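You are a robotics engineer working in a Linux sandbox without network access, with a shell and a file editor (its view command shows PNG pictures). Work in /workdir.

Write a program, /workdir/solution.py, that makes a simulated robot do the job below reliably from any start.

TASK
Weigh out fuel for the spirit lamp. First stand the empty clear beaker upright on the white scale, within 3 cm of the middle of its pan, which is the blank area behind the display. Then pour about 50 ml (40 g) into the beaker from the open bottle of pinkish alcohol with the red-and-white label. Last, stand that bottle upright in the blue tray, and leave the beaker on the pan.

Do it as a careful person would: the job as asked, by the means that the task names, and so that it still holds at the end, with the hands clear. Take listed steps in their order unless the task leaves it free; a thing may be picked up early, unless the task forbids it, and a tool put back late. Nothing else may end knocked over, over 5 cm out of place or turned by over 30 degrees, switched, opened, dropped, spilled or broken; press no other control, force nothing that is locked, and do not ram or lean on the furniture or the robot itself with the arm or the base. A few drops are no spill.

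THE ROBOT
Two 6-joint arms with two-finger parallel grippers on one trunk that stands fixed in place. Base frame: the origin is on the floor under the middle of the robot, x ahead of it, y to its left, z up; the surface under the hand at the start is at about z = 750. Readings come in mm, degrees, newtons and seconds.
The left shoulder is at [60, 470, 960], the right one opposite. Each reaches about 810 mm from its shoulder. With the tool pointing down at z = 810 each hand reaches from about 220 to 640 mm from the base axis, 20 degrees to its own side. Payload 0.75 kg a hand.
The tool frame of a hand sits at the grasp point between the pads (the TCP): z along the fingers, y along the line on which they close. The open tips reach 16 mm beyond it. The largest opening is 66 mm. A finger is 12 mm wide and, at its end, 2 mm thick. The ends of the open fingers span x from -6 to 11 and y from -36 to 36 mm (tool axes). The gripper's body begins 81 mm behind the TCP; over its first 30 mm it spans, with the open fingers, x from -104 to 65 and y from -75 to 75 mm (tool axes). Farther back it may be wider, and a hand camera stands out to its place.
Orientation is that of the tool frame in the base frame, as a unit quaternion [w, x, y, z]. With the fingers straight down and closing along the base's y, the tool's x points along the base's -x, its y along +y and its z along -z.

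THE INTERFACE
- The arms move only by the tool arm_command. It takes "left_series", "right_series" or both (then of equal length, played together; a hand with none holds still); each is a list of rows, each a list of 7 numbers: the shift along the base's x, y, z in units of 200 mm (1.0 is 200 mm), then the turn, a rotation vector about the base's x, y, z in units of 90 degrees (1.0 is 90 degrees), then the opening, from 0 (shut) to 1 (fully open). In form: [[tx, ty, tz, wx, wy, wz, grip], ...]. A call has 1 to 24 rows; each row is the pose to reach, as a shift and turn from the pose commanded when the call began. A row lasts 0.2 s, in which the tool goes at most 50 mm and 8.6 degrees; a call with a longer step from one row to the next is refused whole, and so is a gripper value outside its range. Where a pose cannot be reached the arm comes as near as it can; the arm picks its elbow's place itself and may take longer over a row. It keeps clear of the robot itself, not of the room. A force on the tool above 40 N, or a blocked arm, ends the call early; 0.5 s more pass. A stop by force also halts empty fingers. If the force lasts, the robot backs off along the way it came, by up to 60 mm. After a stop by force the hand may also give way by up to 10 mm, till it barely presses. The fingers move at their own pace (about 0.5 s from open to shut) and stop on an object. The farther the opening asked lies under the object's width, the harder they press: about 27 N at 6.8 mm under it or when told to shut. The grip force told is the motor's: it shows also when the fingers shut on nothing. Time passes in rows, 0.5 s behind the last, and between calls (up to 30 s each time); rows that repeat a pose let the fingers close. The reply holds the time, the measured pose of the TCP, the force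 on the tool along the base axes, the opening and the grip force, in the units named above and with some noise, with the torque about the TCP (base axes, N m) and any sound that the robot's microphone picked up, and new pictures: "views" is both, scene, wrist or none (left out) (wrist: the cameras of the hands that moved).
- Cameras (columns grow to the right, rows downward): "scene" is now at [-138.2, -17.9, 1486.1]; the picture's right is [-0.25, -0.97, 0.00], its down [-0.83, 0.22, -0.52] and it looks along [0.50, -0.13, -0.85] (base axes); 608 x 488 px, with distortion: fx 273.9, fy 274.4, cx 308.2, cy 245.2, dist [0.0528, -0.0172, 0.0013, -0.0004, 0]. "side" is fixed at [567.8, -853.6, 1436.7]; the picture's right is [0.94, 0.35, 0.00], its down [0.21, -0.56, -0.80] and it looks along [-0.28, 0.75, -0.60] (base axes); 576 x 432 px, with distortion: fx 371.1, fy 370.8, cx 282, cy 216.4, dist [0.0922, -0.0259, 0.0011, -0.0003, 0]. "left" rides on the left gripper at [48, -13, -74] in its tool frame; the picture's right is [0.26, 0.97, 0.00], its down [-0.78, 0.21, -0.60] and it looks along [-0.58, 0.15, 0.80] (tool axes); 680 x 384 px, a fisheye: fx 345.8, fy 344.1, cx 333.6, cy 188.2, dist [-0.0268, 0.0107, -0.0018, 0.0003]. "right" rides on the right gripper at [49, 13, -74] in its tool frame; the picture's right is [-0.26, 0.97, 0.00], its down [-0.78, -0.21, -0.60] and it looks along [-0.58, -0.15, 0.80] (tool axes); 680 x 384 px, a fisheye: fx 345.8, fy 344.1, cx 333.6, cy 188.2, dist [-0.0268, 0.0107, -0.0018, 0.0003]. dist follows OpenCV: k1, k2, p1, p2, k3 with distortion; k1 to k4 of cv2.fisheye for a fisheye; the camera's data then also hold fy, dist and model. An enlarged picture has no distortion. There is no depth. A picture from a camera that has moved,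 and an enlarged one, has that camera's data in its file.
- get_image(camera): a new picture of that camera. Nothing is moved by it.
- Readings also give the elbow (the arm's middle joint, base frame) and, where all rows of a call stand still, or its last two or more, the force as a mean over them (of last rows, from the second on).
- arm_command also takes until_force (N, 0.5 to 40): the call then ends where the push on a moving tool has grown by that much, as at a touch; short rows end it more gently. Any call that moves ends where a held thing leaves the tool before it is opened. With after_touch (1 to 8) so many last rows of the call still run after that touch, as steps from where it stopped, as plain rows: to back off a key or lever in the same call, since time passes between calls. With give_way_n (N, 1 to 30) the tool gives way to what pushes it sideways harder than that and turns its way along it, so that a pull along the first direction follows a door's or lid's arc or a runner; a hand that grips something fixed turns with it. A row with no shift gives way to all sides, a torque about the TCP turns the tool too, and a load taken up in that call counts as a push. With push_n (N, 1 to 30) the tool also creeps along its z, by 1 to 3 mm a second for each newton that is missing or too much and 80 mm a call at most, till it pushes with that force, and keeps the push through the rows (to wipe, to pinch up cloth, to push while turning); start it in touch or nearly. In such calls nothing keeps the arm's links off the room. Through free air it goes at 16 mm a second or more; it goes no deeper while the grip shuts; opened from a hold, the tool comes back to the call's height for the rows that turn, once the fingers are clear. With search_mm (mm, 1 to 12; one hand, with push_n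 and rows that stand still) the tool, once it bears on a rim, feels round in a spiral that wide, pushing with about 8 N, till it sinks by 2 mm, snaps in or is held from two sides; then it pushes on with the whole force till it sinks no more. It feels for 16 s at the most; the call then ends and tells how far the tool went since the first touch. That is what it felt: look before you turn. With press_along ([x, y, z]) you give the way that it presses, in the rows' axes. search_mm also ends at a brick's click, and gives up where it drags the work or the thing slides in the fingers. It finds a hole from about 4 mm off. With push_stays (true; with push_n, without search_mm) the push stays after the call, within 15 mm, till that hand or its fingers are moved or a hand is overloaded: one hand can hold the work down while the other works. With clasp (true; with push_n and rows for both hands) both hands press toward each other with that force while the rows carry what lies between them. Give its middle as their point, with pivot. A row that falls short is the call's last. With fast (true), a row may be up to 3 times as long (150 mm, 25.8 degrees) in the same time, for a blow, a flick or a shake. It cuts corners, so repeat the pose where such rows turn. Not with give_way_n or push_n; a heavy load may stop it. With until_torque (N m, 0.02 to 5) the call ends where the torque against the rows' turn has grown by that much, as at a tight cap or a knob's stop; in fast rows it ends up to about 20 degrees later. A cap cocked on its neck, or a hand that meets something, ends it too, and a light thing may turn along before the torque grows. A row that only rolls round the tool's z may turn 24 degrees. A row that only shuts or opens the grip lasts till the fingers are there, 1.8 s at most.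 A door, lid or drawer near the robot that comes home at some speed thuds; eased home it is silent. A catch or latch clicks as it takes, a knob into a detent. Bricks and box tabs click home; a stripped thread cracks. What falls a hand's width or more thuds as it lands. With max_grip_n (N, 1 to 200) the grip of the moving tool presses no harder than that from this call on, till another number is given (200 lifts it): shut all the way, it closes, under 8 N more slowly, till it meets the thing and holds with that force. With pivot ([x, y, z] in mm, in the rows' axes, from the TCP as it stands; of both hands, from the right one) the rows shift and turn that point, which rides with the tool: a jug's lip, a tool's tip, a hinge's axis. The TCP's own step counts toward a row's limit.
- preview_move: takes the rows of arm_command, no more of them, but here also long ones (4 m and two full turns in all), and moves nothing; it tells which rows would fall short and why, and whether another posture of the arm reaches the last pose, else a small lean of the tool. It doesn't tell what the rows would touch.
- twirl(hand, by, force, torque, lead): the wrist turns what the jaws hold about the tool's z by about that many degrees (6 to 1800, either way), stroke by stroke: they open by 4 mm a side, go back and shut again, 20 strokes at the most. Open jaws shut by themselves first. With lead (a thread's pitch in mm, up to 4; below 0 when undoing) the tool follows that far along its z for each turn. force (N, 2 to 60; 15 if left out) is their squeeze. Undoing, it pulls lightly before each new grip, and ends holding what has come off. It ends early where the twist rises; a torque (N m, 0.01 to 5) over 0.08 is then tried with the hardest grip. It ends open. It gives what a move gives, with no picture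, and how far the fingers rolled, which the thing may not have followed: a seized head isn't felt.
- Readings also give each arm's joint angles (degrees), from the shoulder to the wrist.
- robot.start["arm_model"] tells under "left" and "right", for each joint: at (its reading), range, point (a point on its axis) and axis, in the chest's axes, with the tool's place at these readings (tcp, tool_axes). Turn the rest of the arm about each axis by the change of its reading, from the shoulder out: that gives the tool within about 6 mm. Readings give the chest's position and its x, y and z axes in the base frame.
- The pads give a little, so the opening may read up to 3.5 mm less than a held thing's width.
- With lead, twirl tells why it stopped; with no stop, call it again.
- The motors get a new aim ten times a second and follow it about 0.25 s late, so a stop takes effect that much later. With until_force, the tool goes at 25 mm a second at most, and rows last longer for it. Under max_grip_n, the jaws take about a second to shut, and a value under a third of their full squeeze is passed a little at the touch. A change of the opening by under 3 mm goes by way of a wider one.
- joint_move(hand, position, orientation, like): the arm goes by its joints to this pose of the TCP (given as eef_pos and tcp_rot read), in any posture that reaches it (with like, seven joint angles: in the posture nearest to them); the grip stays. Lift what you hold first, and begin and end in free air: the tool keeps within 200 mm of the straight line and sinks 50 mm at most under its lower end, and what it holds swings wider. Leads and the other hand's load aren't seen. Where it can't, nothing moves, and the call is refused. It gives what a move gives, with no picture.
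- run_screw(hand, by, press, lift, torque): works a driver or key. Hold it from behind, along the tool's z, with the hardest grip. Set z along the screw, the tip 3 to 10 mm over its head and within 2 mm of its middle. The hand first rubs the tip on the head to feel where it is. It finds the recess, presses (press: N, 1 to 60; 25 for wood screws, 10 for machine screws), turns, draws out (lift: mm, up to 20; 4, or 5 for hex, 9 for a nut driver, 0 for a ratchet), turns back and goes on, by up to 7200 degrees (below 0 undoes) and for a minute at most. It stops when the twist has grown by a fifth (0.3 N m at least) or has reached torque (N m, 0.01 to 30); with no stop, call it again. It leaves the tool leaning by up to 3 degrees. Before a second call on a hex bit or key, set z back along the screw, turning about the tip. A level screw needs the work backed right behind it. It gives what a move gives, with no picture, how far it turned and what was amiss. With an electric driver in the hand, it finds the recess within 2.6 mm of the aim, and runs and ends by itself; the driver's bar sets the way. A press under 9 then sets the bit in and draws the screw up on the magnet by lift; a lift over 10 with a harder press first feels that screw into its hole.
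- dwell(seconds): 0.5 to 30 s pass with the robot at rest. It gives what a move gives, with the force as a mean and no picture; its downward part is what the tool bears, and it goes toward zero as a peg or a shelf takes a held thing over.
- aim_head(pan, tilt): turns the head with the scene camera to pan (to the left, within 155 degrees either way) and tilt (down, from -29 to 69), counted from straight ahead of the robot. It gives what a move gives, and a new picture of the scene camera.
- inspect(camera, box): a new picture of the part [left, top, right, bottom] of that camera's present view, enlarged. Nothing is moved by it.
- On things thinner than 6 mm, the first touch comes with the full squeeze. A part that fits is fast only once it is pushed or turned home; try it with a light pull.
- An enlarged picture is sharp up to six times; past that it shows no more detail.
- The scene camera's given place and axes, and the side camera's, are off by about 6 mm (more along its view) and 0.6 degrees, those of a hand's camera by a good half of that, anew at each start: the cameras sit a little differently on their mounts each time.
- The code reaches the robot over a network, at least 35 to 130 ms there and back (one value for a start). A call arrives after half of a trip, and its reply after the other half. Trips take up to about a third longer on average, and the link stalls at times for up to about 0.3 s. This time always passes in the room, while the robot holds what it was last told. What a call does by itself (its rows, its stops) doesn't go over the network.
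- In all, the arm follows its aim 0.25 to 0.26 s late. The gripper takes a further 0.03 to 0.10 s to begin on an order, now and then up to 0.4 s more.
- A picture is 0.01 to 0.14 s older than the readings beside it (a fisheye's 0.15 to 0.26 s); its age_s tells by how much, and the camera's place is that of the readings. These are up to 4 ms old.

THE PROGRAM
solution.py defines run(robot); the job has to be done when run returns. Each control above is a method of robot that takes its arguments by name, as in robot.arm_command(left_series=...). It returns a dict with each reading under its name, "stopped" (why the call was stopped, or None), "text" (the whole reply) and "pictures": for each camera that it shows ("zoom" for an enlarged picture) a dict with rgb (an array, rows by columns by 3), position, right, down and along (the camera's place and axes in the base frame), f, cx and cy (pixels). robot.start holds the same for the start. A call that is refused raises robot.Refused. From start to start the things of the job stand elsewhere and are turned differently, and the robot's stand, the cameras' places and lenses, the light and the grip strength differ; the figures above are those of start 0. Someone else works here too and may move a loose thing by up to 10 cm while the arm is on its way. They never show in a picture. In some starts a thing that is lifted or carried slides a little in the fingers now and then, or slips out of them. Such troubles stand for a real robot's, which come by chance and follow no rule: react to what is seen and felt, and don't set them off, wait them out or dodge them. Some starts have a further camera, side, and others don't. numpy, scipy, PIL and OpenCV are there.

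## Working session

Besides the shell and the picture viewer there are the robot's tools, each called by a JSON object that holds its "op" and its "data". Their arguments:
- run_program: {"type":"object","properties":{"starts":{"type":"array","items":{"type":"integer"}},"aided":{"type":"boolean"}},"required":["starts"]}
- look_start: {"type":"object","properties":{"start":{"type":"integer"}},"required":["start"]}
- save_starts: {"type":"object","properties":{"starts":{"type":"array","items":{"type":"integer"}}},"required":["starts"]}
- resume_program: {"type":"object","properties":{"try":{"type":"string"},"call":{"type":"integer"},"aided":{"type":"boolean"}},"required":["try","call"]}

Start 0 reads:
clock: 0.0
left_eef_pos: [278.6, 80.6, 1050.3]
left_tcp_rot: [-0.003, 0.001, 1.0, 0.006]
left_ft_force: [0.0, 0.1, 0.5]
left_moment: [-0.06, -0.04, 0.0]
left_finger_gap: 66.0
left_grip_force: 0.0
left_joint angles: [60.7, 18.2, 0.0, 67.3, 0.1, 95.3, 60.6]
left_elbow: [133.8, 339.0, 1226.1]
right_eef_pos: [314.6, -162.6, 1071.5]
right_tcp_rot: [-0.004, -0.001, 1.0, -0.004]
right_ft_force: [0.7, 0.4, 0.6]
right_moment: [-0.05, 0.03, -0.03]
right_finger_gap: 66.0
right_grip_force: 0.1
right_joint angles: [50.4, 8.3, 0.0, 77.3, 0.0, 95.0, 50.2]
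right_elbow: [124.9, -390.8, 1248.1]
chest position: [0.0, -0.1, 959.9]
chest axes: [[1.0, 0.0, 0.0], [0.0, 1.0, 0.0], [0.0, 0.0, 1.0]]
head pan, tilt: [-14.6, 58.7]
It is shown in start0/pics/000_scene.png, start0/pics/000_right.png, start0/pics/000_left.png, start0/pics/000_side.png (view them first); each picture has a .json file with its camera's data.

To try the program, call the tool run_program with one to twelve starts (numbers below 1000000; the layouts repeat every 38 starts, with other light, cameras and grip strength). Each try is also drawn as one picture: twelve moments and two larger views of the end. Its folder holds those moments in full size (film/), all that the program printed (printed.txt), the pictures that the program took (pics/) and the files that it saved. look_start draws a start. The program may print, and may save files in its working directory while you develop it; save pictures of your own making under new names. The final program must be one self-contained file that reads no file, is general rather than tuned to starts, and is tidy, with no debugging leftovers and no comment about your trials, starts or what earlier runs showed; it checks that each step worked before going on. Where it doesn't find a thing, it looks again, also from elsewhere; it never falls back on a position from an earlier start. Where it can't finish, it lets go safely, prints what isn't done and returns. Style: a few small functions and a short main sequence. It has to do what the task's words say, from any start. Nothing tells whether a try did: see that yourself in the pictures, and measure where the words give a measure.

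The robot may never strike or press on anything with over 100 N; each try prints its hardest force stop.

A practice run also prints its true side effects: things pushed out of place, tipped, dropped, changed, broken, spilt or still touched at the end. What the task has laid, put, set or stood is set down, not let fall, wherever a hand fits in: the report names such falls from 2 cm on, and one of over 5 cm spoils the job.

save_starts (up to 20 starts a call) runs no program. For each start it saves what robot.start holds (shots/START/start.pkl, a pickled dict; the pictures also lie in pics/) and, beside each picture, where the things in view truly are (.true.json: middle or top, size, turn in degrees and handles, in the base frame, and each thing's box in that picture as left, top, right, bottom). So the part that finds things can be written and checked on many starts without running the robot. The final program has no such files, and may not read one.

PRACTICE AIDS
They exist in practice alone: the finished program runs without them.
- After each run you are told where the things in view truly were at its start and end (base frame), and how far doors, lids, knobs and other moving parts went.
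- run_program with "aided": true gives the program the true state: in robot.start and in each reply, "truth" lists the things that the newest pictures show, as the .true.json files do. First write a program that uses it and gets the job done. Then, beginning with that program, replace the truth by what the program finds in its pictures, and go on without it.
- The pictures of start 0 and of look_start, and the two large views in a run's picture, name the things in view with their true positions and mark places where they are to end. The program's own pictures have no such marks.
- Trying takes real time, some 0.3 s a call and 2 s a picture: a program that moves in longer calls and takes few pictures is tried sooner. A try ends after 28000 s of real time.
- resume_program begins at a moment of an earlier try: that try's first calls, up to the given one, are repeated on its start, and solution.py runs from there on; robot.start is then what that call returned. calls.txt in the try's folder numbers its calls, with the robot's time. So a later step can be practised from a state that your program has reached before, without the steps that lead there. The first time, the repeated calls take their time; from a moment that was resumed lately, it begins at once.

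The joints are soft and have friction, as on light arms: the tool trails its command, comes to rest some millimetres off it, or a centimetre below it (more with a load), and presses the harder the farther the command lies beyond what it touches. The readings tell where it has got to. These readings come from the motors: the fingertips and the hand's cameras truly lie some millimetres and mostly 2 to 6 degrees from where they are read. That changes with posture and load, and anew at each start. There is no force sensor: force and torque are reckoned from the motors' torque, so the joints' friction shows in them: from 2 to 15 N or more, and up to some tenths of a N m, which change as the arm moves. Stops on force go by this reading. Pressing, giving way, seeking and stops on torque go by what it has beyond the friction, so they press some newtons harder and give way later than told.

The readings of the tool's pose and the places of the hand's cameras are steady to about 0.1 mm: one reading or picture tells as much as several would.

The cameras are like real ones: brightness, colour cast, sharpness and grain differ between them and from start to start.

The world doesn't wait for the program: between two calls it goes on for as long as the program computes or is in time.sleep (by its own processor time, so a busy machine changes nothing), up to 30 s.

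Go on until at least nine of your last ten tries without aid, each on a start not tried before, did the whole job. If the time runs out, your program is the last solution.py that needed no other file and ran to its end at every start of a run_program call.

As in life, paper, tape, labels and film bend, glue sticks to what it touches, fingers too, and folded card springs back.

```bash
cd /workdir; ls -laR . | head -50; for f in start0/pics/*.json; do echo $f; cat $f; echo; done; nproc; free -g; python3 -V; pip list 2>/dev/null
```

```text
.:
total 16
drwxr-xr-x  4 agent agent 4096 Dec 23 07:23 .
drwxr-xr-x 22 root  root  4096 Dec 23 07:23 ..
drwxr-xr-x  2 agent agent 4096 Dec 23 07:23 pics
drwxr-xr-x  3 agent agent 4096 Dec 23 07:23 start0

./pics:
total 8
drwxr-xr-x 2 agent agent 4096 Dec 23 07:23 .
drwxr-xr-x 4 agent agent 4096 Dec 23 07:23 ..

./start0:
total 12
drwxr-xr-x 3 agent agent 4096 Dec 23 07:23 .
drwxr-xr-x 4 agent agent 4096 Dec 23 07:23 ..
drwxr-xr-x 2 agent agent 4096 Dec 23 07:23 pics

./start0/pics:
total 1532
drwxr-xr-x 2 agent agent   4096 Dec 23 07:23 .
drwxr-xr-x 3 agent agent   4096 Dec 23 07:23 ..
-rw-r--r-- 1 agent agent    272 Jan  1  1970 000_left.json
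-rw-r--r-- 1 agent agent 368296 Jan  1  1970 000_left.png
-rw-r--r-- 1 agent agent    276 Jan  1  1970 000_right.json
-rw-r--r-- 1 agent agent 370804 Jan  1  1970 000_right.png
-rw-r--r-- 1 agent agent    276 Jan  1  1970 000_scene.json
-rw-r--r-- 1 agent agent 402885 Jan  1  1970 000_scene.png
-rw-r--r-- 1 agent agent    274 Jan  1  1970 000_side.json
-rw-r--r-- 1 agent agent 397032 Jan  1  1970 000_side.png
start0/pics/000_left.json
{"position": [230.6, 66.7, 1124.7], "right": [-0.2552, 0.9668, 0.0133], "down": [0.7801, 0.1977, 0.5937], "along": [0.5714, 0.1619, -0.8046], "f": 345.8, "cx": 333.6, "cy": 188.2, "fy": 344.1, "dist": [-0.0268, 0.0107, -0.0018, 0.0003], "model": "fisheye", "age_s": 0.202}
start0/pics/000_right.json
{"position": [266.5, -150.0, 1146.2], "right": [0.2534, 0.9673, -0.0095], "down": [0.7798, -0.1985, 0.5937], "along": [0.5724, -0.1578, -0.8047], "f": 345.8, "cx": 333.6, "cy": 188.2, "fy": 344.1, "dist": [-0.0268, 0.0107, -0.0018, 0.0003], "model": "fisheye", "age_s": 0.218}
start0/pics/000_scene.json
{"position": [-138.2, -17.9, 1486.1], "right": [-0.2518, -0.9678, 0.0], "down": [-0.827, 0.2152, -0.5194], "along": [0.5026, -0.1308, -0.8545], "f": 273.9, "cx": 308.2, "cy": 245.2, "fy": 274.4, "dist": [0.0528, -0.0172, 0.0013, -0.0004, 0], "model": "radial", "age_s": 0.021}
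start0/pics/000_side.json
{"position": [567.8, -853.6, 1436.7], "right": [0.9374, 0.3482, 0.0], "down": [0.2087, -0.562, -0.8004], "along": [-0.2787, 0.7503, -0.5995], "f": 371.1, "cx": 282.0, "cy": 216.4, "fy": 370.8, "dist": [0.0922, -0.0259, 0.0011, -0.0003, 0], "model": "radial", "age_s": 0.081}
2
               total        used        free      shared  buff/cache   available
Mem:               3           0           3           0           0           3
Swap:              0           0           0
Python 3.13.15
```

View /workdir/start0/pics/000_scene.png

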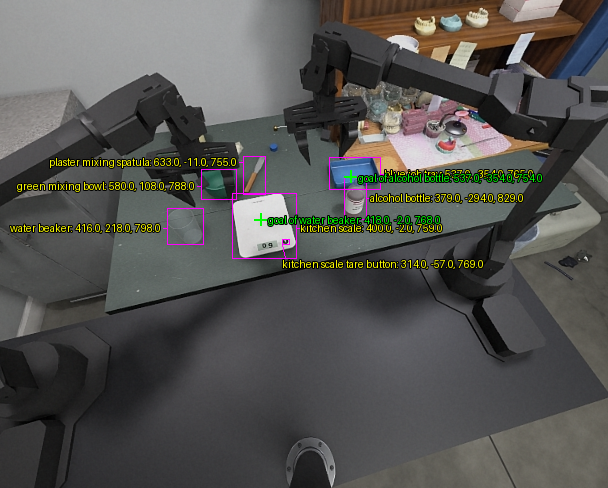

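View /workdir/start0/pics/000_right.png

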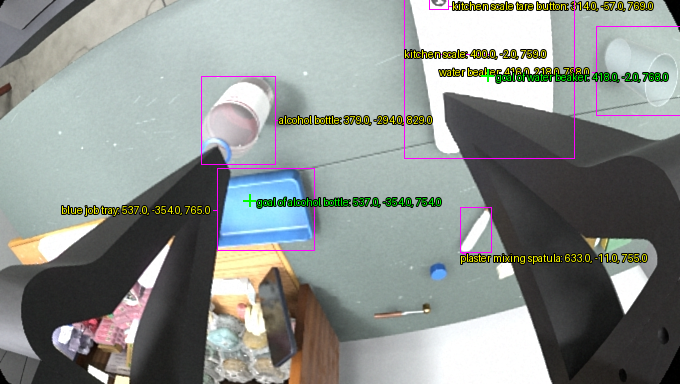

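View /workdir/start0/pics/000_left.png

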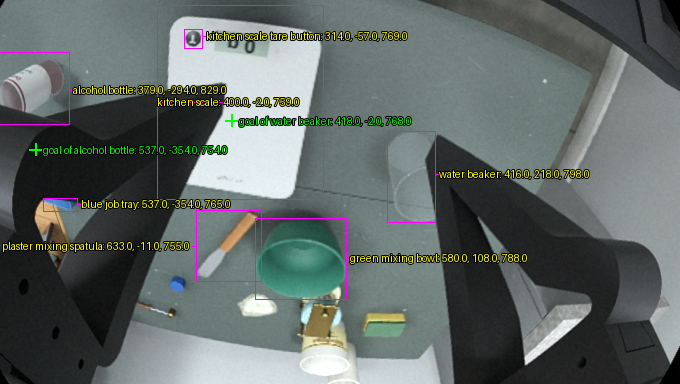

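View /workdir/start0/pics/000_side.png

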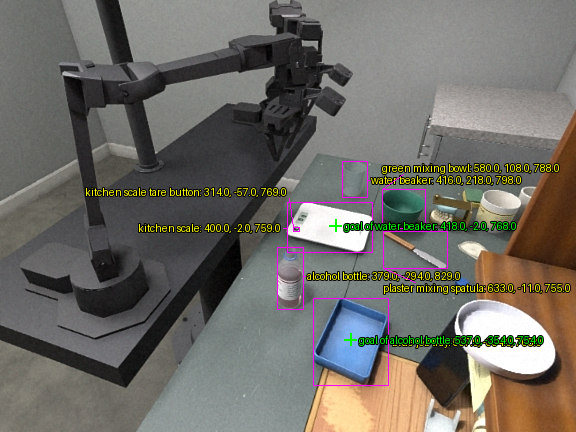

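{"op": "save_starts", "data": {"starts": [0,1,2,3,4,5,6,7,8,9,10,11,12,13,14,15,16,17,18,19]}}

```text
shots/0: start.pkl, pics/000_scene.true.json, pics/000_right.true.json, pics/000_left.true.json, pics/000_side.true.json
shots/1: start.pkl, pics/000_scene.true.json, pics/000_right.true.json, pics/000_left.true.json, pics/000_side.true.json
shots/2: start.pkl, pics/000_scene.true.json, pics/000_right.true.json, pics/000_left.true.json, pics/000_side.true.json
shots/3: start.pkl, pics/000_scene.true.json, pics/000_right.true.json, pics/000_left.true.json, pics/000_side.true.json
shots/4: start.pkl, pics/000_scene.true.json, pics/000_right.true.json, pics/000_left.true.json, pics/000_side.true.json
shots/5: start.pkl, pics/000_scene.true.json, pics/000_right.true.json, pics/000_left.true.json, pics/000_side.true.json
shots/6: start.pkl, pics/000_scene.true.json, pics/000_right.true.json, pics/000_left.true.json, pics/000_side.true.json
shots/7: start.pkl, pics/000_scene.true.json, pics/000_right.true.json, pics/000_left.true.json, pics/000_side.true.json
shots/8: start.pkl, pics/000_scene.true.json, pics/000_right.true.json, pics/000_left.true.json, pics/000_side.true.json
shots/9: start.pkl, pics/000_scene.true.json, pics/000_right.true.json, pics/000_left.true.json, pics/000_side.true.json
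shots/10: start.pkl, pics/000_scene.true.json, pics/000_right.true.json, pics/000_left.true.json, pics/000_side.true.json
shots/11: start.pkl, pics/000_scene.true.json, pics/000_right.true.json, pics/000_left.true.json, pics/000_side.true.json
shots/12: start.pkl, pics/000_scene.true.json, pics/000_right.true.json, pics/000_left.true.json, pics/000_side.true.json
shots/13: start.pkl, pics/000_scene.true.json, pics/000_right.true.json, pics/000_left.true.json, pics/000_side.true.json
shots/14: start.pkl, pics/000_scene.true.json, pics/000_right.true.json, pics/000_left.true.json, pics/000_side.true.json
shots/15: start.pkl, pics/000_scene.true.json, pics/000_right.true.json, pics/000_left.true.json, pics/000_side.true.json
shots/16: start.pkl, pics/000_scene.true.json, pics/000_right.true.json, pics/000_left.true.json, pics/000_side.true.json
shots/17: start.pkl, pics/000_scene.true.json, pics/000_right.true.json, pics/000_left.true.json, pics/000_side.true.json
shots/18: start.pkl, pics/000_scene.true.json, pics/000_right.true.json, pics/000_left.true.json, pics/000_side.true.json
shots/19: start.pkl, pics/000_scene.true.json, pics/000_right.true.json, pics/000_left.true.json, pics/000_side.true.json
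```

```bash
cd /workdir; cat shots/0/pics/000_scene.true.json; echo; python3 -c "
import pickle,pprint,numpy as np
d=pickle.load(open('shots/0/start.pkl','rb'))
for k,v in d.items():
    if k=='pictures':
        for c,p in v.items():
            print(c,{a:(b.shape if hasattr(b,'shape') else b) for a,b in p.items()})
    else: print(k,':',v)
"
```

```text
{"time_s": 0.0, "things": [{"name": "water beaker", "centre": [416.0, 218.0, 798.0], "size": [72.0, 70.0, 95.0], "yaw": 152.0, "tilt": 0, "foot_top_z": [750.0, 845.0], "box": [167, 208, 203, 244]}, {"name": "kitchen scale pan", "top": [418.0, -2.0, 768.0], "size": [146.0, 140.0], "yaw": -90.0}, {"name": "alcohol bottle", "centre": [379.0, -294.0, 829.0], "size": [56.0, 56.0, 158.0], "yaw": -69.0, "tilt": 0, "foot_top_z": [750.0, 908.0], "box": [344, 176, 366, 219]}, {"name": "finished tray", "top": [537.0, -354.0, 754.0], "size": [154.0, 104.0], "yaw": -96.0}, {"name": "kitchen scale tare button", "centre": [314.0, -57.0, 769.0], "handles": [[314.0, -57.0, 771.0]], "moves": "slides", "axis": [0.0, 0.0, -1.0], "now": -0.0, "shut_open": [0.0, 2.0], "box": [282, 239, 289, 244]}, {"name": "kitchen scale", "centre": [400.0, -2.0, 759.0], "size": [170.0, 220.0, 18.0], "yaw": -90.0, "tilt": 0, "foot_top_z": [750.0, 768.0], "box": [232, 193, 296, 258]}, {"name": "green mixing bowl", "centre": [580.0, 108.0, 788.0], "size": [120.0, 117.0, 76.0], "yaw": -90.0, "tilt": 0, "foot_top_z": [750.0, 826.0], "box": [201, 169, 236, 199]}, {"name": "blue job tray", "centre": [537.0, -354.0, 765.0], "size": [160.0, 110.0, 30.0], "yaw": -96.0, "tilt": 0, "foot_top_z": [750.0, 780.0], "box": [329, 157, 380, 189]}, {"name": "plaster mixing spatula", "centre": [633.0, -11.0, 755.0], "size": [186.0, 22.0, 11.0], "yaw": -28.0, "tilt": 0, "foot_top_z":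 [750.0, 761.0], "box": [243, 156, 265, 194]}]}
stopped : None
text : clock: 0.0
left_eef_pos: [278.6, 80.6, 1050.3]
left_tcp_rot: [-0.003, 0.001, 1.0, 0.006]
left_ft_force: [0.0, 0.1, 0.5]
left_moment: [-0.06, -0.04, 0.0]
left_finger_gap: 66.0
left_grip_force: 0.0
left_joint angles: [60.7, 18.2, 0.0, 67.3, 0.1, 95.3, 60.6]
left_elbow: [133.8, 339.0, 1226.1]
right_eef_pos: [314.6, -162.6, 1071.5]
right_tcp_rot: [-0.004, -0.001, 1.0, -0.004]
right_ft_force: [0.7, 0.4, 0.6]
right_moment: [-0.05, 0.03, -0.03]
right_finger_gap: 66.0
right_grip_force: 0.1
right_joint angles: [50.4, 8.3, 0.0, 77.3, 0.0, 95.0, 50.2]
right_elbow: [124.9, -390.8, 1248.1]
chest position: [0.0, -0.1, 959.9]
chest axes: [[1.0, 0.0, 0.0], [0.0, 1.0, 0.0], [0.0, 0.0, 1.0]]
head pan, tilt: [-14.6, 58.7]
clock : 0.0
left_eef_pos : [278.6, 80.6, 1050.3]
left_tcp_rot : [-0.003, 0.001, 1.0, 0.006]
left_ft_force : [0.0, 0.1, 0.5]
left_moment : [-0.06, -0.04, 0.0]
left_finger_gap : 66.0
left_grip_force : 0.0
left_joint angles : [60.7, 18.2, 0.0, 67.3, 0.1, 95.3, 60.6]
left_elbow : [133.8, 339.0, 1226.1]
right_eef_pos : [314.6, -162.6, 1071.5]
right_tcp_rot : [-0.004, -0.001, 1.0, -0.004]
right_ft_force : [0.7, 0.4, 0.6]
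right_moment : [-0.05, 0.03, -0.03]
right_finger_gap : 66.0
right_grip_force : 0.1
right_joint angles : [50.4, 8.3, 0.0, 77.3, 0.0, 95.0, 50.2]
right_elbow : [124.9, -390.8, 1248.1]
chest position : [0.0, -0.1, 959.9]
chest axes : [[1.0, 0.0, 0.0], [0.0, 1.0, 0.0], [0.0, 0.0, 1.0]]
head pan, tilt : [-14.6, 58.7]
scene {'position': (3,), 'right': (3,), 'down': (3,), 'along': (3,), 'f': 273.9, 'cx': 308.2, 'cy': 245.2, 'fy': 274.4, 'dist': (5,), 'model': 'radial', 'age_s': 0.021, 'rgb': (488, 608, 3)}
right {'position': (3,), 'right': (3,), 'down': (3,), 'along': (3,), 'f': 345.8, 'cx': 333.6, 'cy': 188.2, 'fy': 344.1, 'dist': (4,), 'model': 'fisheye', 'age_s': 0.218, 'rgb': (384, 680, 3)}
left {'position': (3,), 'right': (3,), 'down': (3,), 'along': (3,), 'f': 345.8, 'cx': 333.6, 'cy': 188.2, 'fy': 344.1, 'dist': (4,), 'model': 'fisheye', 'age_s': 0.202, 'rgb': (384, 680, 3)}
side {'position': (3,), 'right': (3,), 'down': (3,), 'along': (3,), 'f': 371.1, 'cx': 282.0, 'cy': 216.4, 'fy': 370.8, 'dist': (5,), 'model': 'radial', 'age_s': 0.081, 'rgb': (432, 576, 3)}
arm_model : {'left': {'at': [60.67, 18.2, 0.0, 67.27, 0.07, 95.33, 60.55], 'range': [[-175.0, 175.0], [-104.0, 70.0], [0.0, 0.0], [2.0, 178.0], [-175.0, 175.0], [-105.0, 126.0], [-175.0, 175.0]], 'point': [[60.0, 470.0, -48.1], [60.0, 470.0, 0.0], [60.0, 470.0, 0.0], [133.6, 339.0, 266.4], [231.3, 165.2, 282.2], [280.1, 78.3, 290.1], [279.3, 79.5, 185.4]], 'axis': [[0.0, 0.0, -1.0], [0.8718, 0.4899, 0.0], [0.0, 0.0, 0.0], [0.8718, 0.4899, 0.0], [-0.4884, 0.8691, -0.079], [0.8718, 0.4898, -0.0012], [0.0078, -0.0115, 0.9999]], 'slides': [False, False, False, False, False, False, False], 'tcp': [278.6, 80.6, 90.4], 'tool_axes': [[-1.0, 0.0013, 0.007], [0.0014, 0.9999, 0.0115], [-0.007, 0.0115, -0.9999]]}, 'right': {'at':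 [50.39, 8.28, 0.0, 77.31, -0.01, 95.04, 50.24], 'range': [[-175.0, 175.0], [-104.0, 70.0], [0.0, 0.0], [2.0, 178.0], [-175.0, 175.0], [-105.0, 126.0], [-175.0, 175.0]], 'point': [[60.0, -470.0, -48.0], [60.0, -470.0, 0.0], [60.0, -470.0, 0.0], [125.1, -391.3, 288.3], [252.3, -237.7, 303.7], [315.8, -160.9, 311.4], [315.1, -161.8, 206.6]], 'axis': [[0.0, 0.0, 1.0], [-0.7704, 0.6375, 0.0], [0.0, 0.0, 0.0], [-0.7704, 0.6375, 0.0], [0.6356, 0.7681, 0.0769], [-0.7704, 0.6375, -0.0002], [-0.0069, -0.0086, -0.9999]], 'slides': [False, False, False, False, False, False, False], 'tcp': [314.5, -162.6, 111.6], 'tool_axes': [[-1.0, -0.0018, 0.0062], [-0.0018, 1.0, -0.0086], [-0.0061, -0.0086, -0.9999]]}}
```

```bash
cd /workdir; python3 -c "
import json,glob
for s in range(20):
    seen={}
    for f in glob.glob(f'shots/{s}/pics/*.true.json'):
        j=json.load(open(f))
        for t in (j if isinstance(j,list) else j.get('things',j)):
            seen[t['name']]=t
    print(s, sorted(f.split('_')[-1][:-10] for f in glob.glob(f'shots/{s}/pics/*.true.json')))
    for n,t in seen.items():
        print('   ',{k:v for k,v in t.items() if k!='box'})
" | head -80
```

```text
0 ['left', 'right', 'scene', 'side']
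    {'name': 'water beaker', 'centre': [416.0, 218.0, 798.0], 'size': [72.0, 70.0, 95.0], 'yaw': 152.0, 'tilt': 0, 'foot_top_z': [750.0, 845.0]}
    {'name': 'kitchen scale pan', 'top': [418.0, -2.0, 768.0], 'size': [146.0, 140.0], 'yaw': -90.0}
    {'name': 'alcohol bottle', 'centre': [379.0, -294.0, 829.0], 'size': [56.0, 56.0, 158.0], 'yaw': -69.0, 'tilt': 0, 'foot_top_z': [750.0, 908.0]}
    {'name': 'finished tray', 'top': [537.0, -354.0, 754.0], 'size': [154.0, 104.0], 'yaw': -96.0}
    {'name': 'kitchen scale tare button', 'centre': [314.0, -57.0, 769.0], 'handles': [[314.0, -57.0, 771.0]], 'moves': 'slides', 'axis': [0.0, 0.0, -1.0], 'now': -0.0, 'shut_open': [0.0, 2.0]}
    {'name': 'kitchen scale', 'centre': [400.0, -2.0, 759.0], 'size': [170.0, 220.0, 18.0], 'yaw': -90.0, 'tilt': 0, 'foot_top_z': [750.0, 768.0]}
    {'name': 'green mixing bowl', 'centre': [580.0, 108.0, 788.0], 'size': [120.0, 117.0, 76.0], 'yaw': -90.0, 'tilt': 0, 'foot_top_z': [750.0, 826.0]}
    {'name': 'blue job tray', 'centre': [537.0, -354.0, 765.0], 'size': [160.0, 110.0, 30.0], 'yaw': -96.0, 'tilt': 0, 'foot_top_z': [750.0, 780.0]}
    {'name': 'plaster mixing spatula', 'centre': [633.0, -11.0, 755.0], 'size': [186.0, 22.0, 11.0], 'yaw': -28.0, 'tilt': 0, 'foot_top_z': [750.0, 761.0]}
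1 ['left', 'right', 'scene', 'side']
    {'name': 'water beaker', 'centre': [402.0, 96.0, 798.0], 'size': [72.0, 70.0, 95.0], 'yaw': -19.0, 'tilt': 0, 'foot_top_z': [750.0, 845.0]}
    {'name': 'kitchen scale pan', 'top': [418.0, -113.0, 768.0], 'size': [146.0, 140.0], 'yaw': -90.0}
    {'name': 'alcohol bottle', 'centre': [348.0, -409.0, 829.0], 'size': [56.0, 56.0, 158.0], 'yaw': -84.0, 'tilt': 0, 'foot_top_z': [750.0, 908.0]}
    {'name': 'finished tray', 'top': [552.0, -448.0, 754.0], 'size': [154.0, 104.0], 'yaw': -54.0}
    {'name': 'kitchen scale', 'centre': [400.0, -113.0, 759.0], 'size': [170.0, 220.0, 18.0], 'yaw': -90.0, 'tilt': 0, 'foot_top_z': [750.0, 768.0]}
    {'name': 'kitchen scale tare button', 'centre': [314.0, -168.0, 769.0], 'handles': [[314.0, -168.0, 771.0]], 'moves': 'slides', 'axis': [0.0, 0.0, -1.0], 'now': -0.0, 'shut_open': [0.0, 2.0]}
    {'name': 'blue job tray', 'centre': [552.0, -448.0, 765.0], 'size': [160.0, 110.0, 30.0], 'yaw': -54.0, 'tilt': 0, 'foot_top_z': [750.0, 780.0]}
    {'name': 'white plastic dish', 'centre': [705.0, -614.0, 1067.0], 'size': [94.0, 92.0, 16.0], 'yaw': -90.0, 'tilt': 0, 'foot_top_z': [1059.0, 1075.0]}
    {'name': 'green mixing bowl', 'centre': [580.0, -3.0, 788.0], 'size': [120.0, 117.0, 76.0], 'yaw': -90.0, 'tilt': 0, 'foot_top_z': [750.0, 826.0]}
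    {'name': 'yellow note', 'centre': [692.0, -632.0, 1027.0], 'size': [84.0, 58.0, 5.0], 'yaw': -90.0, 'tilt': 90, 'foot_top_z': [998.0, 1057.0]}
    {'name': 'black phone', 'centre': [713.0, -480.0, 829.0], 'size': [76.0, 164.0, 10.0], 'yaw': -46.0, 'tilt': 71, 'foot_top_z': [750.0, 908.0]}
    {'name': 'plaster mixing spatula', 'centre': [633.0, -122.0, 755.0], 'size': [186.0, 22.0, 11.0], 'yaw': -28.0, 'tilt': 0, 'foot_top_z': [750.0, 761.0]}
2 ['left', 'right', 'scene', 'side']
    {'name': 'water beaker', 'centre': [297.0, 51.0, 798.0], 'size': [72.0, 70.0, 95.0], 'yaw': 164.0, 'tilt': 0, 'foot_top_z': [750.0, 845.0]}
    {'name': 'kitchen scale pan', 'top': [418.0, -134.0, 768.0], 'size': [146.0, 140.0], 'yaw': -90.0}
    {'name': 'alcohol bottle', 'centre': [336.0, -442.0, 829.0], 'size': [56.0, 56.0, 158.0], 'yaw': -92.0, 'tilt': 0, 'foot_top_z': [750.0, 908.0]}
    {'name': 'finished tray', 'top': [560.0, -319.0, 754.0], 'size': [154.0, 104.0], 'yaw': 2.0}
    {'name': 'kitchen scale tare button', 'centre': [314.0, -189.0, 769.0], 'handles': [[314.0, -189.0, 771.0]], 'moves': 'slides', 'axis': [0.0, 0.0, -1.0], 'now': -0.0, 'shut_open': [0.0, 2.0]}
    {'name': 'kitchen scale', 'centre': [400.0, -134.0, 759.0], 'size': [170.0, 220.0, 18.0], 'yaw': -90.0, 'tilt': 0, 'foot_top_z': [750.0, 768.0]}
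    {'name': 'blue job tray', 'centre': [560.0, -319.0, 765.0], 'size': [160.0, 110.0, 30.0], 'yaw': 2.0, 'tilt': 0, 'foot_top_z': [750.0, 780.0]}
3 ['left', 'right', 'scene', 'side']
    {'name': 'water beaker', 'centre': [317.0, 262.0, 798.0], 'size': [72.0, 70.0, 95.0], 'yaw': -3.0, 'tilt': 0, 'foot_top_z': [750.0, 845.0]}
    {'name': 'kitchen scale pan', 'top': [418.0, 18.0, 768.0], 'size': [146.0, 140.0], 'yaw': -90.0}
    {'name': 'alcohol bottle', 'centre': [385.0, -244.0, 829.0], 'size': [56.0, 56.0, 158.0], 'yaw': -9.0, 'tilt': 0, 'foot_top_z': [750.0, 908.0]}
    {'name': 'finished tray', 'top': [529.0, -221.0, 754.0], 'size': [154.0, 104.0], 'yaw': 26.0}
    {'name': 'kitchen scale', 'centre': [400.0, 18.0, 759.0], 'size': [170.0, 220.0, 18.0], 'yaw': -90.0, 'tilt': 0, 'foot_top_z': [750.0, 768.0]}
    {'name': 'kitchen scale tare button', 'centre': [314.0, -37.0, 769.0], 'handles': [[314.0, -37.0, 771.0]], 'moves': 'slides', 'axis': [0.0, 0.0, -1.0], 'now': -0.0, 'shut_open': [0.0, 2.0]}
    {'name': 'green mixing bowl', 'centre': [580.0, 128.0, 788.0], 'size': [120.0, 117.0, 76.0], 'yaw': -90.0, 'tilt': 0, 'foot_top_z': [750.0, 826.0]}
    {'name': 'plaster mixing spatula', 'centre': [633.0, 9.0, 755.0], 'size': [186.0, 22.0, 11.0], 'yaw': -28.0, 'tilt': 0, 'foot_top_z': [750.0, 761.0]}
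    {'name': 'blue job tray', 'centre': [529.0, -221.0, 765.0], 'size': [160.0, 110.0, 30.0], 'yaw': 26.0, 'tilt': 0, 'foot_top_z': [750.0, 780.0]}
4 ['left', 'right', 'scene', 'side']
    {'name': 'water beaker', 'centre': [311.0, 178.0, 798.0], 'size': [72.0, 70.0, 95.0], 'yaw': 9.0, 'tilt': 0, 'foot_top_z': [750.0, 845.0]}
    {'name': 'kitchen scale pan', 'top': [368.0, 2.0, 768.0], 'size': [146.0, 140.0], 'yaw': -90.0}
    {'name': 'alcohol bottle', 'centre': [240.0, -212.0, 829.0], 'size': [56.0, 56.0, 158.0], 'yaw': 137.0, 'tilt': 0, 'foot_top_z': [750.0, 908.0]}
    {'name': 'finished tray', 'top': [437.0, -324.0, 754.0], 'size': [154.0, 104.0], 'yaw': -80.0}
    {'name': 'kitchen scale', 'centre': [350.0, 2.0, 759.0], 'size': [170.0, 220.0, 18.0], 'yaw': -90.0, 'tilt': 0, 'foot_top_z': [750.0, 768.0]}
    {'name': 'kitchen scale tare button', 'centre': [264.0, -53.0, 769.0], 'handles': [[264.0, -53.0, 771.0]], 'moves': 'slides', 'axis': [0.0, 0.0, -1.0], 'now': -0.0, 'shut_open': [0.0, 2.0]}
    {'name': 'green mixing bowl', 'centre': [530.0, 112.0, 788.0], 'size': [120.0, 117.0, 76.0], 'yaw': -90.0, 'tilt': 0, 'foot_top_z': [750.0, 826.0]}
    {'name': 'plaster mixing spatula', 'centre': [583.0, -7.0, 755.0], 'size': [186.0, 22.0, 11.0], 'yaw': -28.0, 'tilt': 0, 'foot_top_z': [750.0, 761.0]}
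    {'name': 'blue job tray', 'centre': [437.0, -324.0, 765.0], 'size': [160.0, 110.0, 30.0], 'yaw': -80.0, 'tilt': 0, 'foot_top_z': [750.0, 780.0]}
5 ['left', 'right', 'scene', 'side']
    {'name': 'water beaker', 'centre': [378.0, 315.0, 798.0], 'size': [72.0, 70.0, 95.0], 'yaw': 165.0, 'tilt': 0, 'foot_top_z': [750.0, 845.0]}
    {'name': 'kitchen scale pan', 'top': [468.0, 66.0, 768.0], 'size': [146.0, 140.0], 'yaw': -90.0}
    {'name': 'alcohol bottle', 'centre': [312.0, -108.0, 829.0], 'size': [56.0, 56.0, 158.0], 'yaw': 163.0, 'tilt': 0, 'foot_top_z': [750.0, 908.0]}
    {'name': 'finished tray', 'top': [528.0, -224.0, 754.0], 'size': [154.0, 104.0], 'yaw': -172.0}
    {'name': 'kitchen scale tare button', 'centre': [364.0, 11.0, 769.0], 'handles': [[364.0, 11.0, 771.0]], 'moves': 'slides', 'axis': [0.0, 0.0, -1.0], 'now': -0.0, 'shut_open': [0.0, 2.0]}
    {'name': 'kitchen scale', 'centre': [450.0, 66.0, 759.0], 'size': [170.0, 220.0, 18.0], 'yaw': -90.0, 'tilt': 0, 'foot_top_z': [750.0, 768.0]}
    {'name': 'green mixing bowl', 'centre': [630.0, 176.0, 788.0], 'size': [120.0, 117.0, 76.0], 'yaw': -90.0, 'tilt': 0, 'foot_top_z': [750.0, 826.0]}
    {'name': 'blue job tray', 'centre': [528.0, -224.0, 765.0], 'size': [160.0, 110.0, 30.0], 'yaw': -172.0, 'tilt': 0, 'foot_top_z': [750.0, 780.0]}
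6 ['left', 'right', 'scene', 'side']
    {'name': 'water beaker', 'centre': [406.0, 188.0, 798.0], 'size': [72.0, 70.0, 95.0], 'yaw': -169.0, 'tilt': 0, 'foot_top_z': [750.0, 845.0]}
    {'name': 'kitchen scale pan', 'top': [368.0, -11.0, 768.0], 'size': [146.0, 140.0], 'yaw': -90.0}
    {'name': 'alcohol bottle', 'centre': [334.0, -189.0, 829.0], 'size': [56.0, 56.0, 158.0], 'yaw': -121.0, 'tilt': 0, 'foot_top_z': [750.0, 908.0]}
    {'name': 'finished tray', 'top': [570.0, -299.0, 754.0], 'size': [154.0, 104.0], 'yaw': -100.0}
    {'name': 'kitchen scale', 'centre': [350.0, -11.0, 759.0], 'size': [170.0, 220.0, 18.0], 'yaw': -90.0, 'tilt': 0, 'foot_top_z': [750.0, 768.0]}
    {'name': 'kitchen scale tare button', 'centre': [264.0, -66.0, 769.0], 'handles': [[264.0, -66.0, 771.0]], 'moves': 'slides', 'axis': [0.0, 0.0, -1.0], 'now': -0.0, 'shut_open': [0.0, 2.0]}
    {'name': 'green mixing bowl', 'centre': [530.0, 99.0, 788.0], 'size': [120.0, 117.0, 76.0], 'yaw': -90.0, 'tilt': 0, 'foot_top_z': [750.0, 826.0]}
    {'name': 'plaster mixing spatula', 'centre': [583.0, -20.0, 755.0], 'size': [186.0, 22.0, 11.0], 'yaw': -28.0, 'tilt': 0, 'foot_top_z': [750.0, 761.0]}
7 ['left', 'right', 'scene', 'side']
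    {'name': 'water beaker', 'centre': [488.0, 109.0, 798.0], 'size': [72.0, 70.0, 95.0], 'yaw': 130.0, 'tilt': 0, 'foot_top_z': [750.0, 845.0]}
    {'name': 'kitchen scale pan', 'top': [468.0, -91.0, 768.0], 'size': [146.0, 140.0], 'yaw': -90.0}
    {'name': 'alcohol bottle', 'centre': [343.0, -286.0, 829.0], 'size': [56.0, 56.0, 158.0], 'yaw': -75.0, 'tilt': 0, 'foot_top_z': [750.0, 908.0]}
    {'name': 'finished tray', 'top': [603.0, -403.0, 754.0], 'size': [154.0, 104.0], 'yaw': 178.0}
    {'name': 'kitchen scale tare button', 'centre': [364.0, -146.0, 769.0], 'handles': [[364.0, -146.0, 771.0]], 'moves': 'slides', 'axis': [0.0, 0.0, -1.0], 'now': -0.0, 'shut_open': [0.0, 2.0]}
    {'name': 'kitchen scale', 'centre': [450.0, -91.0, 759.0], 'size': [170.0, 220.0, 18.0], 'yaw': -90.0, 'tilt': 0, 'foot_top_z': [750.0, 768.0]}
    {'name': 'green mixing bowl', 'centre': [630.0, 19.0, 788.0], 'size': [120.0, 117.0, 76.0], 'yaw': -90.0, 'tilt': 0, 'foot_top_z': [750.0, 826.0]}
8 ['left', 'right', 'scene', 'side']
    {'name': 'water beaker', 'centre': [302.0, 200.0, 798.0], 'size': [72.0, 70.0, 95.0], 'yaw': -120.0, 'tilt': 0, 'foot_top_z': [750.0, 845.0]}
    {'name': 'kitchen scale pan', 'top': [418.0, -54.0, 768.0], 'size': [146.0, 140.0], 'yaw': -90.0}Traceback (most recent call last):
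  File "<string>", line 11, in <module>
    print('   ',{k:v for k,v in t.items() if k!='box'})
    ~~~~~^^^^^^^^^^^^^^^^^^^^^^^^^^^^^^^^^^^^^^^^^^^^^^
BrokenPipeError: [Errno 32] Broken pipe
```

```bash
cd /workdir; mkdir -p dev; cat > dev/common.py <<'EOF'
import json,glob,pickle,numpy as np,cv2
def truth(s):
    seen={}
    for f in glob.glob(f'/workdir/shots/{s}/pics/*.true.json'):
        for t in json.load(open(f))['things']:
            seen[t['name']]=t
    return seen
def start(s):
    return pickle.load(open(f'/workdir/shots/{s}/start.pkl','rb'))
def sheet(ims,cols,path,scale=1):
    h=max(i.shape[0] for i in ims); w=max(i.shape[1] for i in ims)
    rows=(len(ims)+cols-1)//cols
    out=np.zeros((rows*h,cols*w,3),np.uint8)
    for k,i in enumerate(ims):
        if i.ndim==2: i=np.dstack([i]*3)
        out[(k//cols)*h:(k//cols)*h+i.shape[0],(k%cols)*w:(k%cols)*w+i.shape[1]]=i
    if scale!=1: out=cv2.resize(out,None,fx=scale,fy=scale,interpolation=cv2.INTER_AREA if scale<1 else cv2.INTER_CUBIC)
    cv2.imwrite(path,out[...,::-1])
EOF
cd dev; python3 -c "
from common import *
for s in range(20):
    t=truth(s); d=start(s)
    print(s,list(d['pictures']),'bk',t['water beaker']['centre'],t['water beaker']['size'],'pan',t['kitchen scale pan']['top'],t['kitchen scale pan']['yaw'],'bt',t['alcohol bottle']['centre'],t['alcohol bottle']['size'],'tray',t['blue job tray']['centre'],t['blue job tray']['yaw'])
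for s in range(20):
    d=start(s); p=d['pictures']['scene']
    print(s,d['left_eef_pos'],d['right_eef_pos'],d['head pan, tilt'],p['position'],p['f'],p['rgb'].shape,d['pictures']['left']['f'],d['pictures']['left']['rgb'].shape,d['chest position'])
sheet([start(s)['pictures']['scene']['rgb'] for s in range(9)],3,'/workdir/pics/sc0.png')
sheet([start(s)['pictures']['scene']['rgb'] for s in range(9,18)],3,'/workdir/pics/sc1.png')
"
```

```text
0 ['scene', 'right', 'left', 'side'] bk [416.0, 218.0, 798.0] [72.0, 70.0, 95.0] pan [418.0, -2.0, 768.0] -90.0 bt [379.0, -294.0, 829.0] [56.0, 56.0, 158.0] tray [537.0, -354.0, 765.0] -96.0
1 ['scene', 'right', 'left', 'side'] bk [402.0, 96.0, 798.0] [72.0, 70.0, 95.0] pan [418.0, -113.0, 768.0] -90.0 bt [348.0, -409.0, 829.0] [56.0, 56.0, 158.0] tray [552.0, -448.0, 765.0] -54.0
2 ['scene', 'right', 'left', 'side'] bk [297.0, 51.0, 798.0] [72.0, 70.0, 95.0] pan [418.0, -134.0, 768.0] -90.0 bt [336.0, -442.0, 829.0] [56.0, 56.0, 158.0] tray [560.0, -319.0, 765.0] 2.0
3 ['scene', 'right', 'left', 'side'] bk [317.0, 262.0, 798.0] [72.0, 70.0, 95.0] pan [418.0, 18.0, 768.0] -90.0 bt [385.0, -244.0, 829.0] [56.0, 56.0, 158.0] tray [529.0, -221.0, 765.0] 26.0
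4 ['scene', 'right', 'left', 'side'] bk [311.0, 178.0, 798.0] [72.0, 70.0, 95.0] pan [368.0, 2.0, 768.0] -90.0 bt [240.0, -212.0, 829.0] [56.0, 56.0, 158.0] tray [437.0, -324.0, 765.0] -80.0
5 ['scene', 'right', 'left', 'side'] bk [378.0, 315.0, 798.0] [72.0, 70.0, 95.0] pan [468.0, 66.0, 768.0] -90.0 bt [312.0, -108.0, 829.0] [56.0, 56.0, 158.0] tray [528.0, -224.0, 765.0] -172.0Traceback (most recent call last):
  File "<string>", line 5, in <module>
    print(s,list(d['pictures']),'bk',t['water beaker']['centre'],t['water beaker']['size'],'pan',t['kitchen scale pan']['top'],t['kitchen scale pan']['yaw'],'bt',t['alcohol bottle']['centre'],t['alcohol bottle']['size'],'tray',t['blue job tray']['centre'],t['blue job tray']['yaw'])
                                                                                                                                                                                                                                   ~^^^^^^^^^^^^^^^^^
KeyError: 'blue job tray'
```

View /workdir/pics/sc0.png

```text
The path /workdir/pics/sc0.png does not exist. Please provide a valid path.
```

View /workdir/pics/sc1.png

```text
The path /workdir/pics/sc1.png does not exist. Please provide a valid path.
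```

```bash
cd /workdir/dev; python3 -c "
from common import *
for s in range(20):
    t=truth(s); d=start(s)
    g=lambda n,k: t.get(n,{}).get(k)
    print(s,len(d['pictures']),'bk',g('water beaker','centre'),g('water beaker','size'),'pan',g('kitchen scale pan','top'),g('kitchen scale pan','yaw'),'bt',g('alcohol bottle','centre'),g('alcohol bottle','size'),'tray',g('finished tray','top'),g('finished tray','yaw'))
for s in range(20):
    d=start(s); p=d['pictures']['scene']
    print(s,d['left_eef_pos'],d['right_eef_pos'],d['head pan, tilt'],p['position'],p['f'],p['rgb'].shape,d['pictures']['left']['f'],d['pictures']['left']['rgb'].shape,d['chest position'])
sheet([start(s)['pictures']['scene']['rgb'] for s in range(9)],3,'/workdir/pics/sc0.png')
sheet([start(s)['pictures']['scene']['rgb'] for s in range(9,18)],3,'/workdir/pics/sc1.png')
"
```

```text
0 4 bk [416.0, 218.0, 798.0] [72.0, 70.0, 95.0] pan [418.0, -2.0, 768.0] -90.0 bt [379.0, -294.0, 829.0] [56.0, 56.0, 158.0] tray [537.0, -354.0, 754.0] -96.0
1 4 bk [402.0, 96.0, 798.0] [72.0, 70.0, 95.0] pan [418.0, -113.0, 768.0] -90.0 bt [348.0, -409.0, 829.0] [56.0, 56.0, 158.0] tray [552.0, -448.0, 754.0] -54.0
2 4 bk [297.0, 51.0, 798.0] [72.0, 70.0, 95.0] pan [418.0, -134.0, 768.0] -90.0 bt [336.0, -442.0, 829.0] [56.0, 56.0, 158.0] tray [560.0, -319.0, 754.0] 2.0
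3 4 bk [317.0, 262.0, 798.0] [72.0, 70.0, 95.0] pan [418.0, 18.0, 768.0] -90.0 bt [385.0, -244.0, 829.0] [56.0, 56.0, 158.0] tray [529.0, -221.0, 754.0] 26.0
4 4 bk [311.0, 178.0, 798.0] [72.0, 70.0, 95.0] pan [368.0, 2.0, 768.0] -90.0 bt [240.0, -212.0, 829.0] [56.0, 56.0, 158.0] tray [437.0, -324.0, 754.0] -80.0
5 4 bk [378.0, 315.0, 798.0] [72.0, 70.0, 95.0] pan [468.0, 66.0, 768.0] -90.0 bt [312.0, -108.0, 829.0] [56.0, 56.0, 158.0] tray [528.0, -224.0, 754.0] -172.0
6 4 bk [406.0, 188.0, 798.0] [72.0, 70.0, 95.0] pan [368.0, -11.0, 768.0] -90.0 bt [334.0, -189.0, 829.0] [56.0, 56.0, 158.0] tray [570.0, -299.0, 754.0] -100.0
7 4 bk [488.0, 109.0, 798.0] [72.0, 70.0, 95.0] pan [468.0, -91.0, 768.0] -90.0 bt [343.0, -286.0, 829.0] [56.0, 56.0, 158.0] tray [603.0, -403.0, 754.0] 178.0
8 4 bk [302.0, 200.0, 798.0] [72.0, 70.0, 95.0] pan [418.0, -54.0, 768.0] -90.0 bt [419.0, -326.0, 829.0] [56.0, 56.0, 158.0] tray [563.0, -241.0, 754.0] -86.0
9 4 bk [475.0, 140.0, 798.0] [72.0, 70.0, 95.0] pan [418.0, -138.0, 768.0] -90.0 bt [348.0, -354.0, 829.0] [56.0, 56.0, 158.0] tray [540.0, -373.0, 754.0] 171.0
10 4 bk [414.0, 122.0, 798.0] [72.0, 70.0, 95.0] pan [418.0, -104.0, 768.0] -90.0 bt [286.0, -245.0, 829.0] [56.0, 56.0, 158.0] tray [519.0, -381.0, 754.0] -77.0
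11 4 bk [428.0, 161.0, 798.0] [72.0, 70.0, 95.0] pan [468.0, -101.0, 768.0] -90.0 bt [381.0, -291.0, 829.0] [56.0, 56.0, 158.0] tray [578.0, -418.0, 754.0] 67.0
12 4 bk [418.0, 180.0, 798.0] [72.0, 70.0, 95.0] pan [418.0, -97.0, 768.0] -90.0 bt [322.0, -346.0, 829.0] [56.0, 56.0, 158.0] tray [577.0, -355.0, 754.0] -76.0
13 4 bk [301.0, 257.0, 798.0] [72.0, 70.0, 95.0] pan [372.0, 0.0, 768.0] -90.0 bt [306.0, -212.0, 829.0] [56.0, 56.0, 158.0] tray [496.0, -253.0, 754.0] -17.0
14 4 bk [305.0, 295.0, 798.0] [72.0, 70.0, 95.0] pan [418.0, 104.0, 768.0] -90.0 bt [325.0, -60.0, 829.0] [56.0, 56.0, 158.0] tray [623.0, -97.0, 754.0] -26.0
15 4 bk [382.0, 144.0, 798.0] [72.0, 70.0, 95.0] pan [336.0, 0.0, 768.0] -90.0 bt [307.0, -170.0, 829.0] [56.0, 56.0, 158.0] tray [550.0, -314.0, 754.0] -47.0
16 4 bk [428.0, 250.0, 798.0] [72.0, 70.0, 95.0] pan [468.0, -44.0, 768.0] -90.0 bt [349.0, -183.0, 829.0] [56.0, 56.0, 158.0] tray [529.0, -342.0, 754.0] 1.0
17 4 bk [306.0, 288.0, 798.0] [72.0, 70.0, 95.0] pan [339.0, 50.0, 768.0] -90.0 bt [311.0, -248.0, 829.0] [56.0, 56.0, 158.0] tray [542.0, -182.0, 754.0] 70.0
18 4 bk [376.0, 281.0, 798.0] [72.0, 70.0, 95.0] pan [418.0, -8.0, 768.0] -90.0 bt [354.0, -235.0, 829.0] [56.0, 56.0, 158.0] tray [566.0, -212.0, 754.0] 71.0
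19 4 bk [408.0, 154.0, 798.0] [72.0, 70.0, 95.0] pan [468.0, -43.0, 768.0] -90.0 bt [324.0, -215.0, 829.0] [56.0, 56.0, 158.0] tray [557.0, -274.0, 754.0] -166.0
0 [278.6, 80.6, 1050.3] [314.6, -162.6, 1071.5] [-14.6, 58.7] [-138.2  -17.9 1486.1] 273.9 (488, 608, 3) 345.8 (384, 680, 3) [0.0, -0.1, 959.9]
1 [289.7, 24.5, 1048.7] [375.4, -409.8, 1101.3] [-3.9, 59.5] [-136.8   -4.8 1484.8] 232.3 (488, 608, 3) 345.8 (384, 680, 3) [-0.1, -0.1, 960.0]
2 [396.4, 470.3, 1085.9] [332.3, -297.4, 1091.3] [-33.5, 52.3] [-141.7  -43.3 1494.4] 231.1 (488, 608, 3) 345.8 (384, 680, 3) [-0.1, -0.1, 960.0]
3 [323.3, 145.2, 1051.2] [260.4, -127.5, 1078.3] [12.8, 53.8] [-132.1   17.  1492.4] 256.2 (488, 608, 3) 345.8 (384, 680, 3) [-0.1, -0.1, 960.0]
4 [282.6, 66.6, 1050.5] [301.8, -186.4, 1131.3] [-8.3, 65.4] [-145.1   -8.9 1478.2] 257.8 (488, 608, 3) 345.8 (384, 680, 3) [-0.1, 0.0, 960.1]
5 [311.1, 170.5, 1051.2] [285.3, -51.4, 1049.8] [-3.2, 62.0] [-140.    -3.7 1482.2] 288.0 (488, 608, 3) 345.8 (384, 680, 3) [-0.0, -0.0, 960.0]
6 [281.2, 70.6, 1050.5] [311.3, -169.5, 1095.8] [6.0, 60.9] [-139.     7.1 1483.4] 257.9 (488, 608, 3) 345.8 (384, 680, 3) [-0.0, -0.1, 960.1]
7 [287.9, 34.8, 1049.1] [334.8, -251.7, 1112.9] [-6.1, 57.7] [-135.    -7.7 1487.4] 234.1 (488, 608, 3) 345.8 (384, 680, 3) [0.1, -0.0, 960.1]
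8 [268.6, 109.7, 1091.5] [362.7, -208.9, 1051.0] [-15.4, 52.3] [-131.3  -20.9 1494.5] 269.5 (488, 608, 3) 345.8 (384, 680, 3) [-0.0, -0.2, 960.0]
9 [287.6, 35.8, 1049.6] [307.3, -284.3, 1159.7] [-8.6, 42.8] [-120.7  -13.  1508.2] 256.8 (488, 608, 3) 345.8 (384, 680, 3) [-0.1, 0.1, 959.9]
10 [285.2, 52.1, 1049.8] [334.7, -250.7, 1091.1] [-9.3, 57.1] [-134.9  -11.9 1488.1] 251.1 (488, 608, 3) 345.8 (384, 680, 3) [0.0, -0.1, 960.1]
11 [279.3, 79.2, 1050.5] [351.2, -227.7, 1084.9] [-17.2, 58.2] [-138.5  -21.1 1486.7] 257.9 (488, 608, 3) 345.8 (384, 680, 3) [-0.2, -0.0, 960.0]
12 [283.8, 60.3, 1075.6] [319.2, -270.9, 1096.1] [-21.3, 59.9] [-142.   -25.3 1484.6] 230.4 (488, 608, 3) 345.8 (384, 680, 3) [0.0, 0.1, 959.9]
13 [271.2, 104.1, 1104.1] [320.6, -149.4, 1051.7] [-11.4, 64.1] [-143.9  -12.7 1479.7] 241.8 (488, 608, 3) 345.8 (384, 680, 3) [0.1, -0.1, 960.1]
14 [389.5, 251.1, 1051.5] [288.8, -26.6, 1049.0] [13.4, 48.4] [-127.    19.1 1499.8] 269.6 (488, 608, 3) 345.8 (384, 680, 3) [0.1, 0.0, 960.0]
15 [271.0, 105.2, 1111.9] [311.3, -168.9, 1051.9] [-6.2, 50.4] [-127.1   -8.7 1497.1] 243.8 (488, 608, 3) 345.8 (384, 680, 3) [0.1, -0.1, 960.1]
16 [329.4, 130.9, 1051.1] [332.4, -120.9, 1050.7] [0.6, 49.2] [-1.2550e+02  8.0000e-01  1.4988e+03] 260.5 (488, 608, 3) 345.8 (384, 680, 3) [-0.1, 0.0, 960.1]
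17 [355.2, 221.8, 1052.0] [336.2, -112.4, 1050.4] [8.9, 50.7] [-127.9   12.4 1496.7] 286.3 (488, 608, 3) 345.8 (384, 680, 3) [-0.1, -0.0, 960.1]
18 [304.4, 181.1, 1104.4] [319.2, -153.7, 1051.9] [-4.0, 42.0] [-119.3   -6.2 1509.4] 236.0 (488, 608, 3) 345.8 (384, 680, 3) [-0.0, 0.1, 960.0]
19 [284.1, 57.5, 1050.1] [313.5, -164.3, 1109.8] [0.4, 59.8] [-1.3720e+02  5.0000e-01  1.4847e+03] 306.5 (488, 608, 3) 345.8 (384, 680, 3) [0.1, -0.1, 959.9]
```

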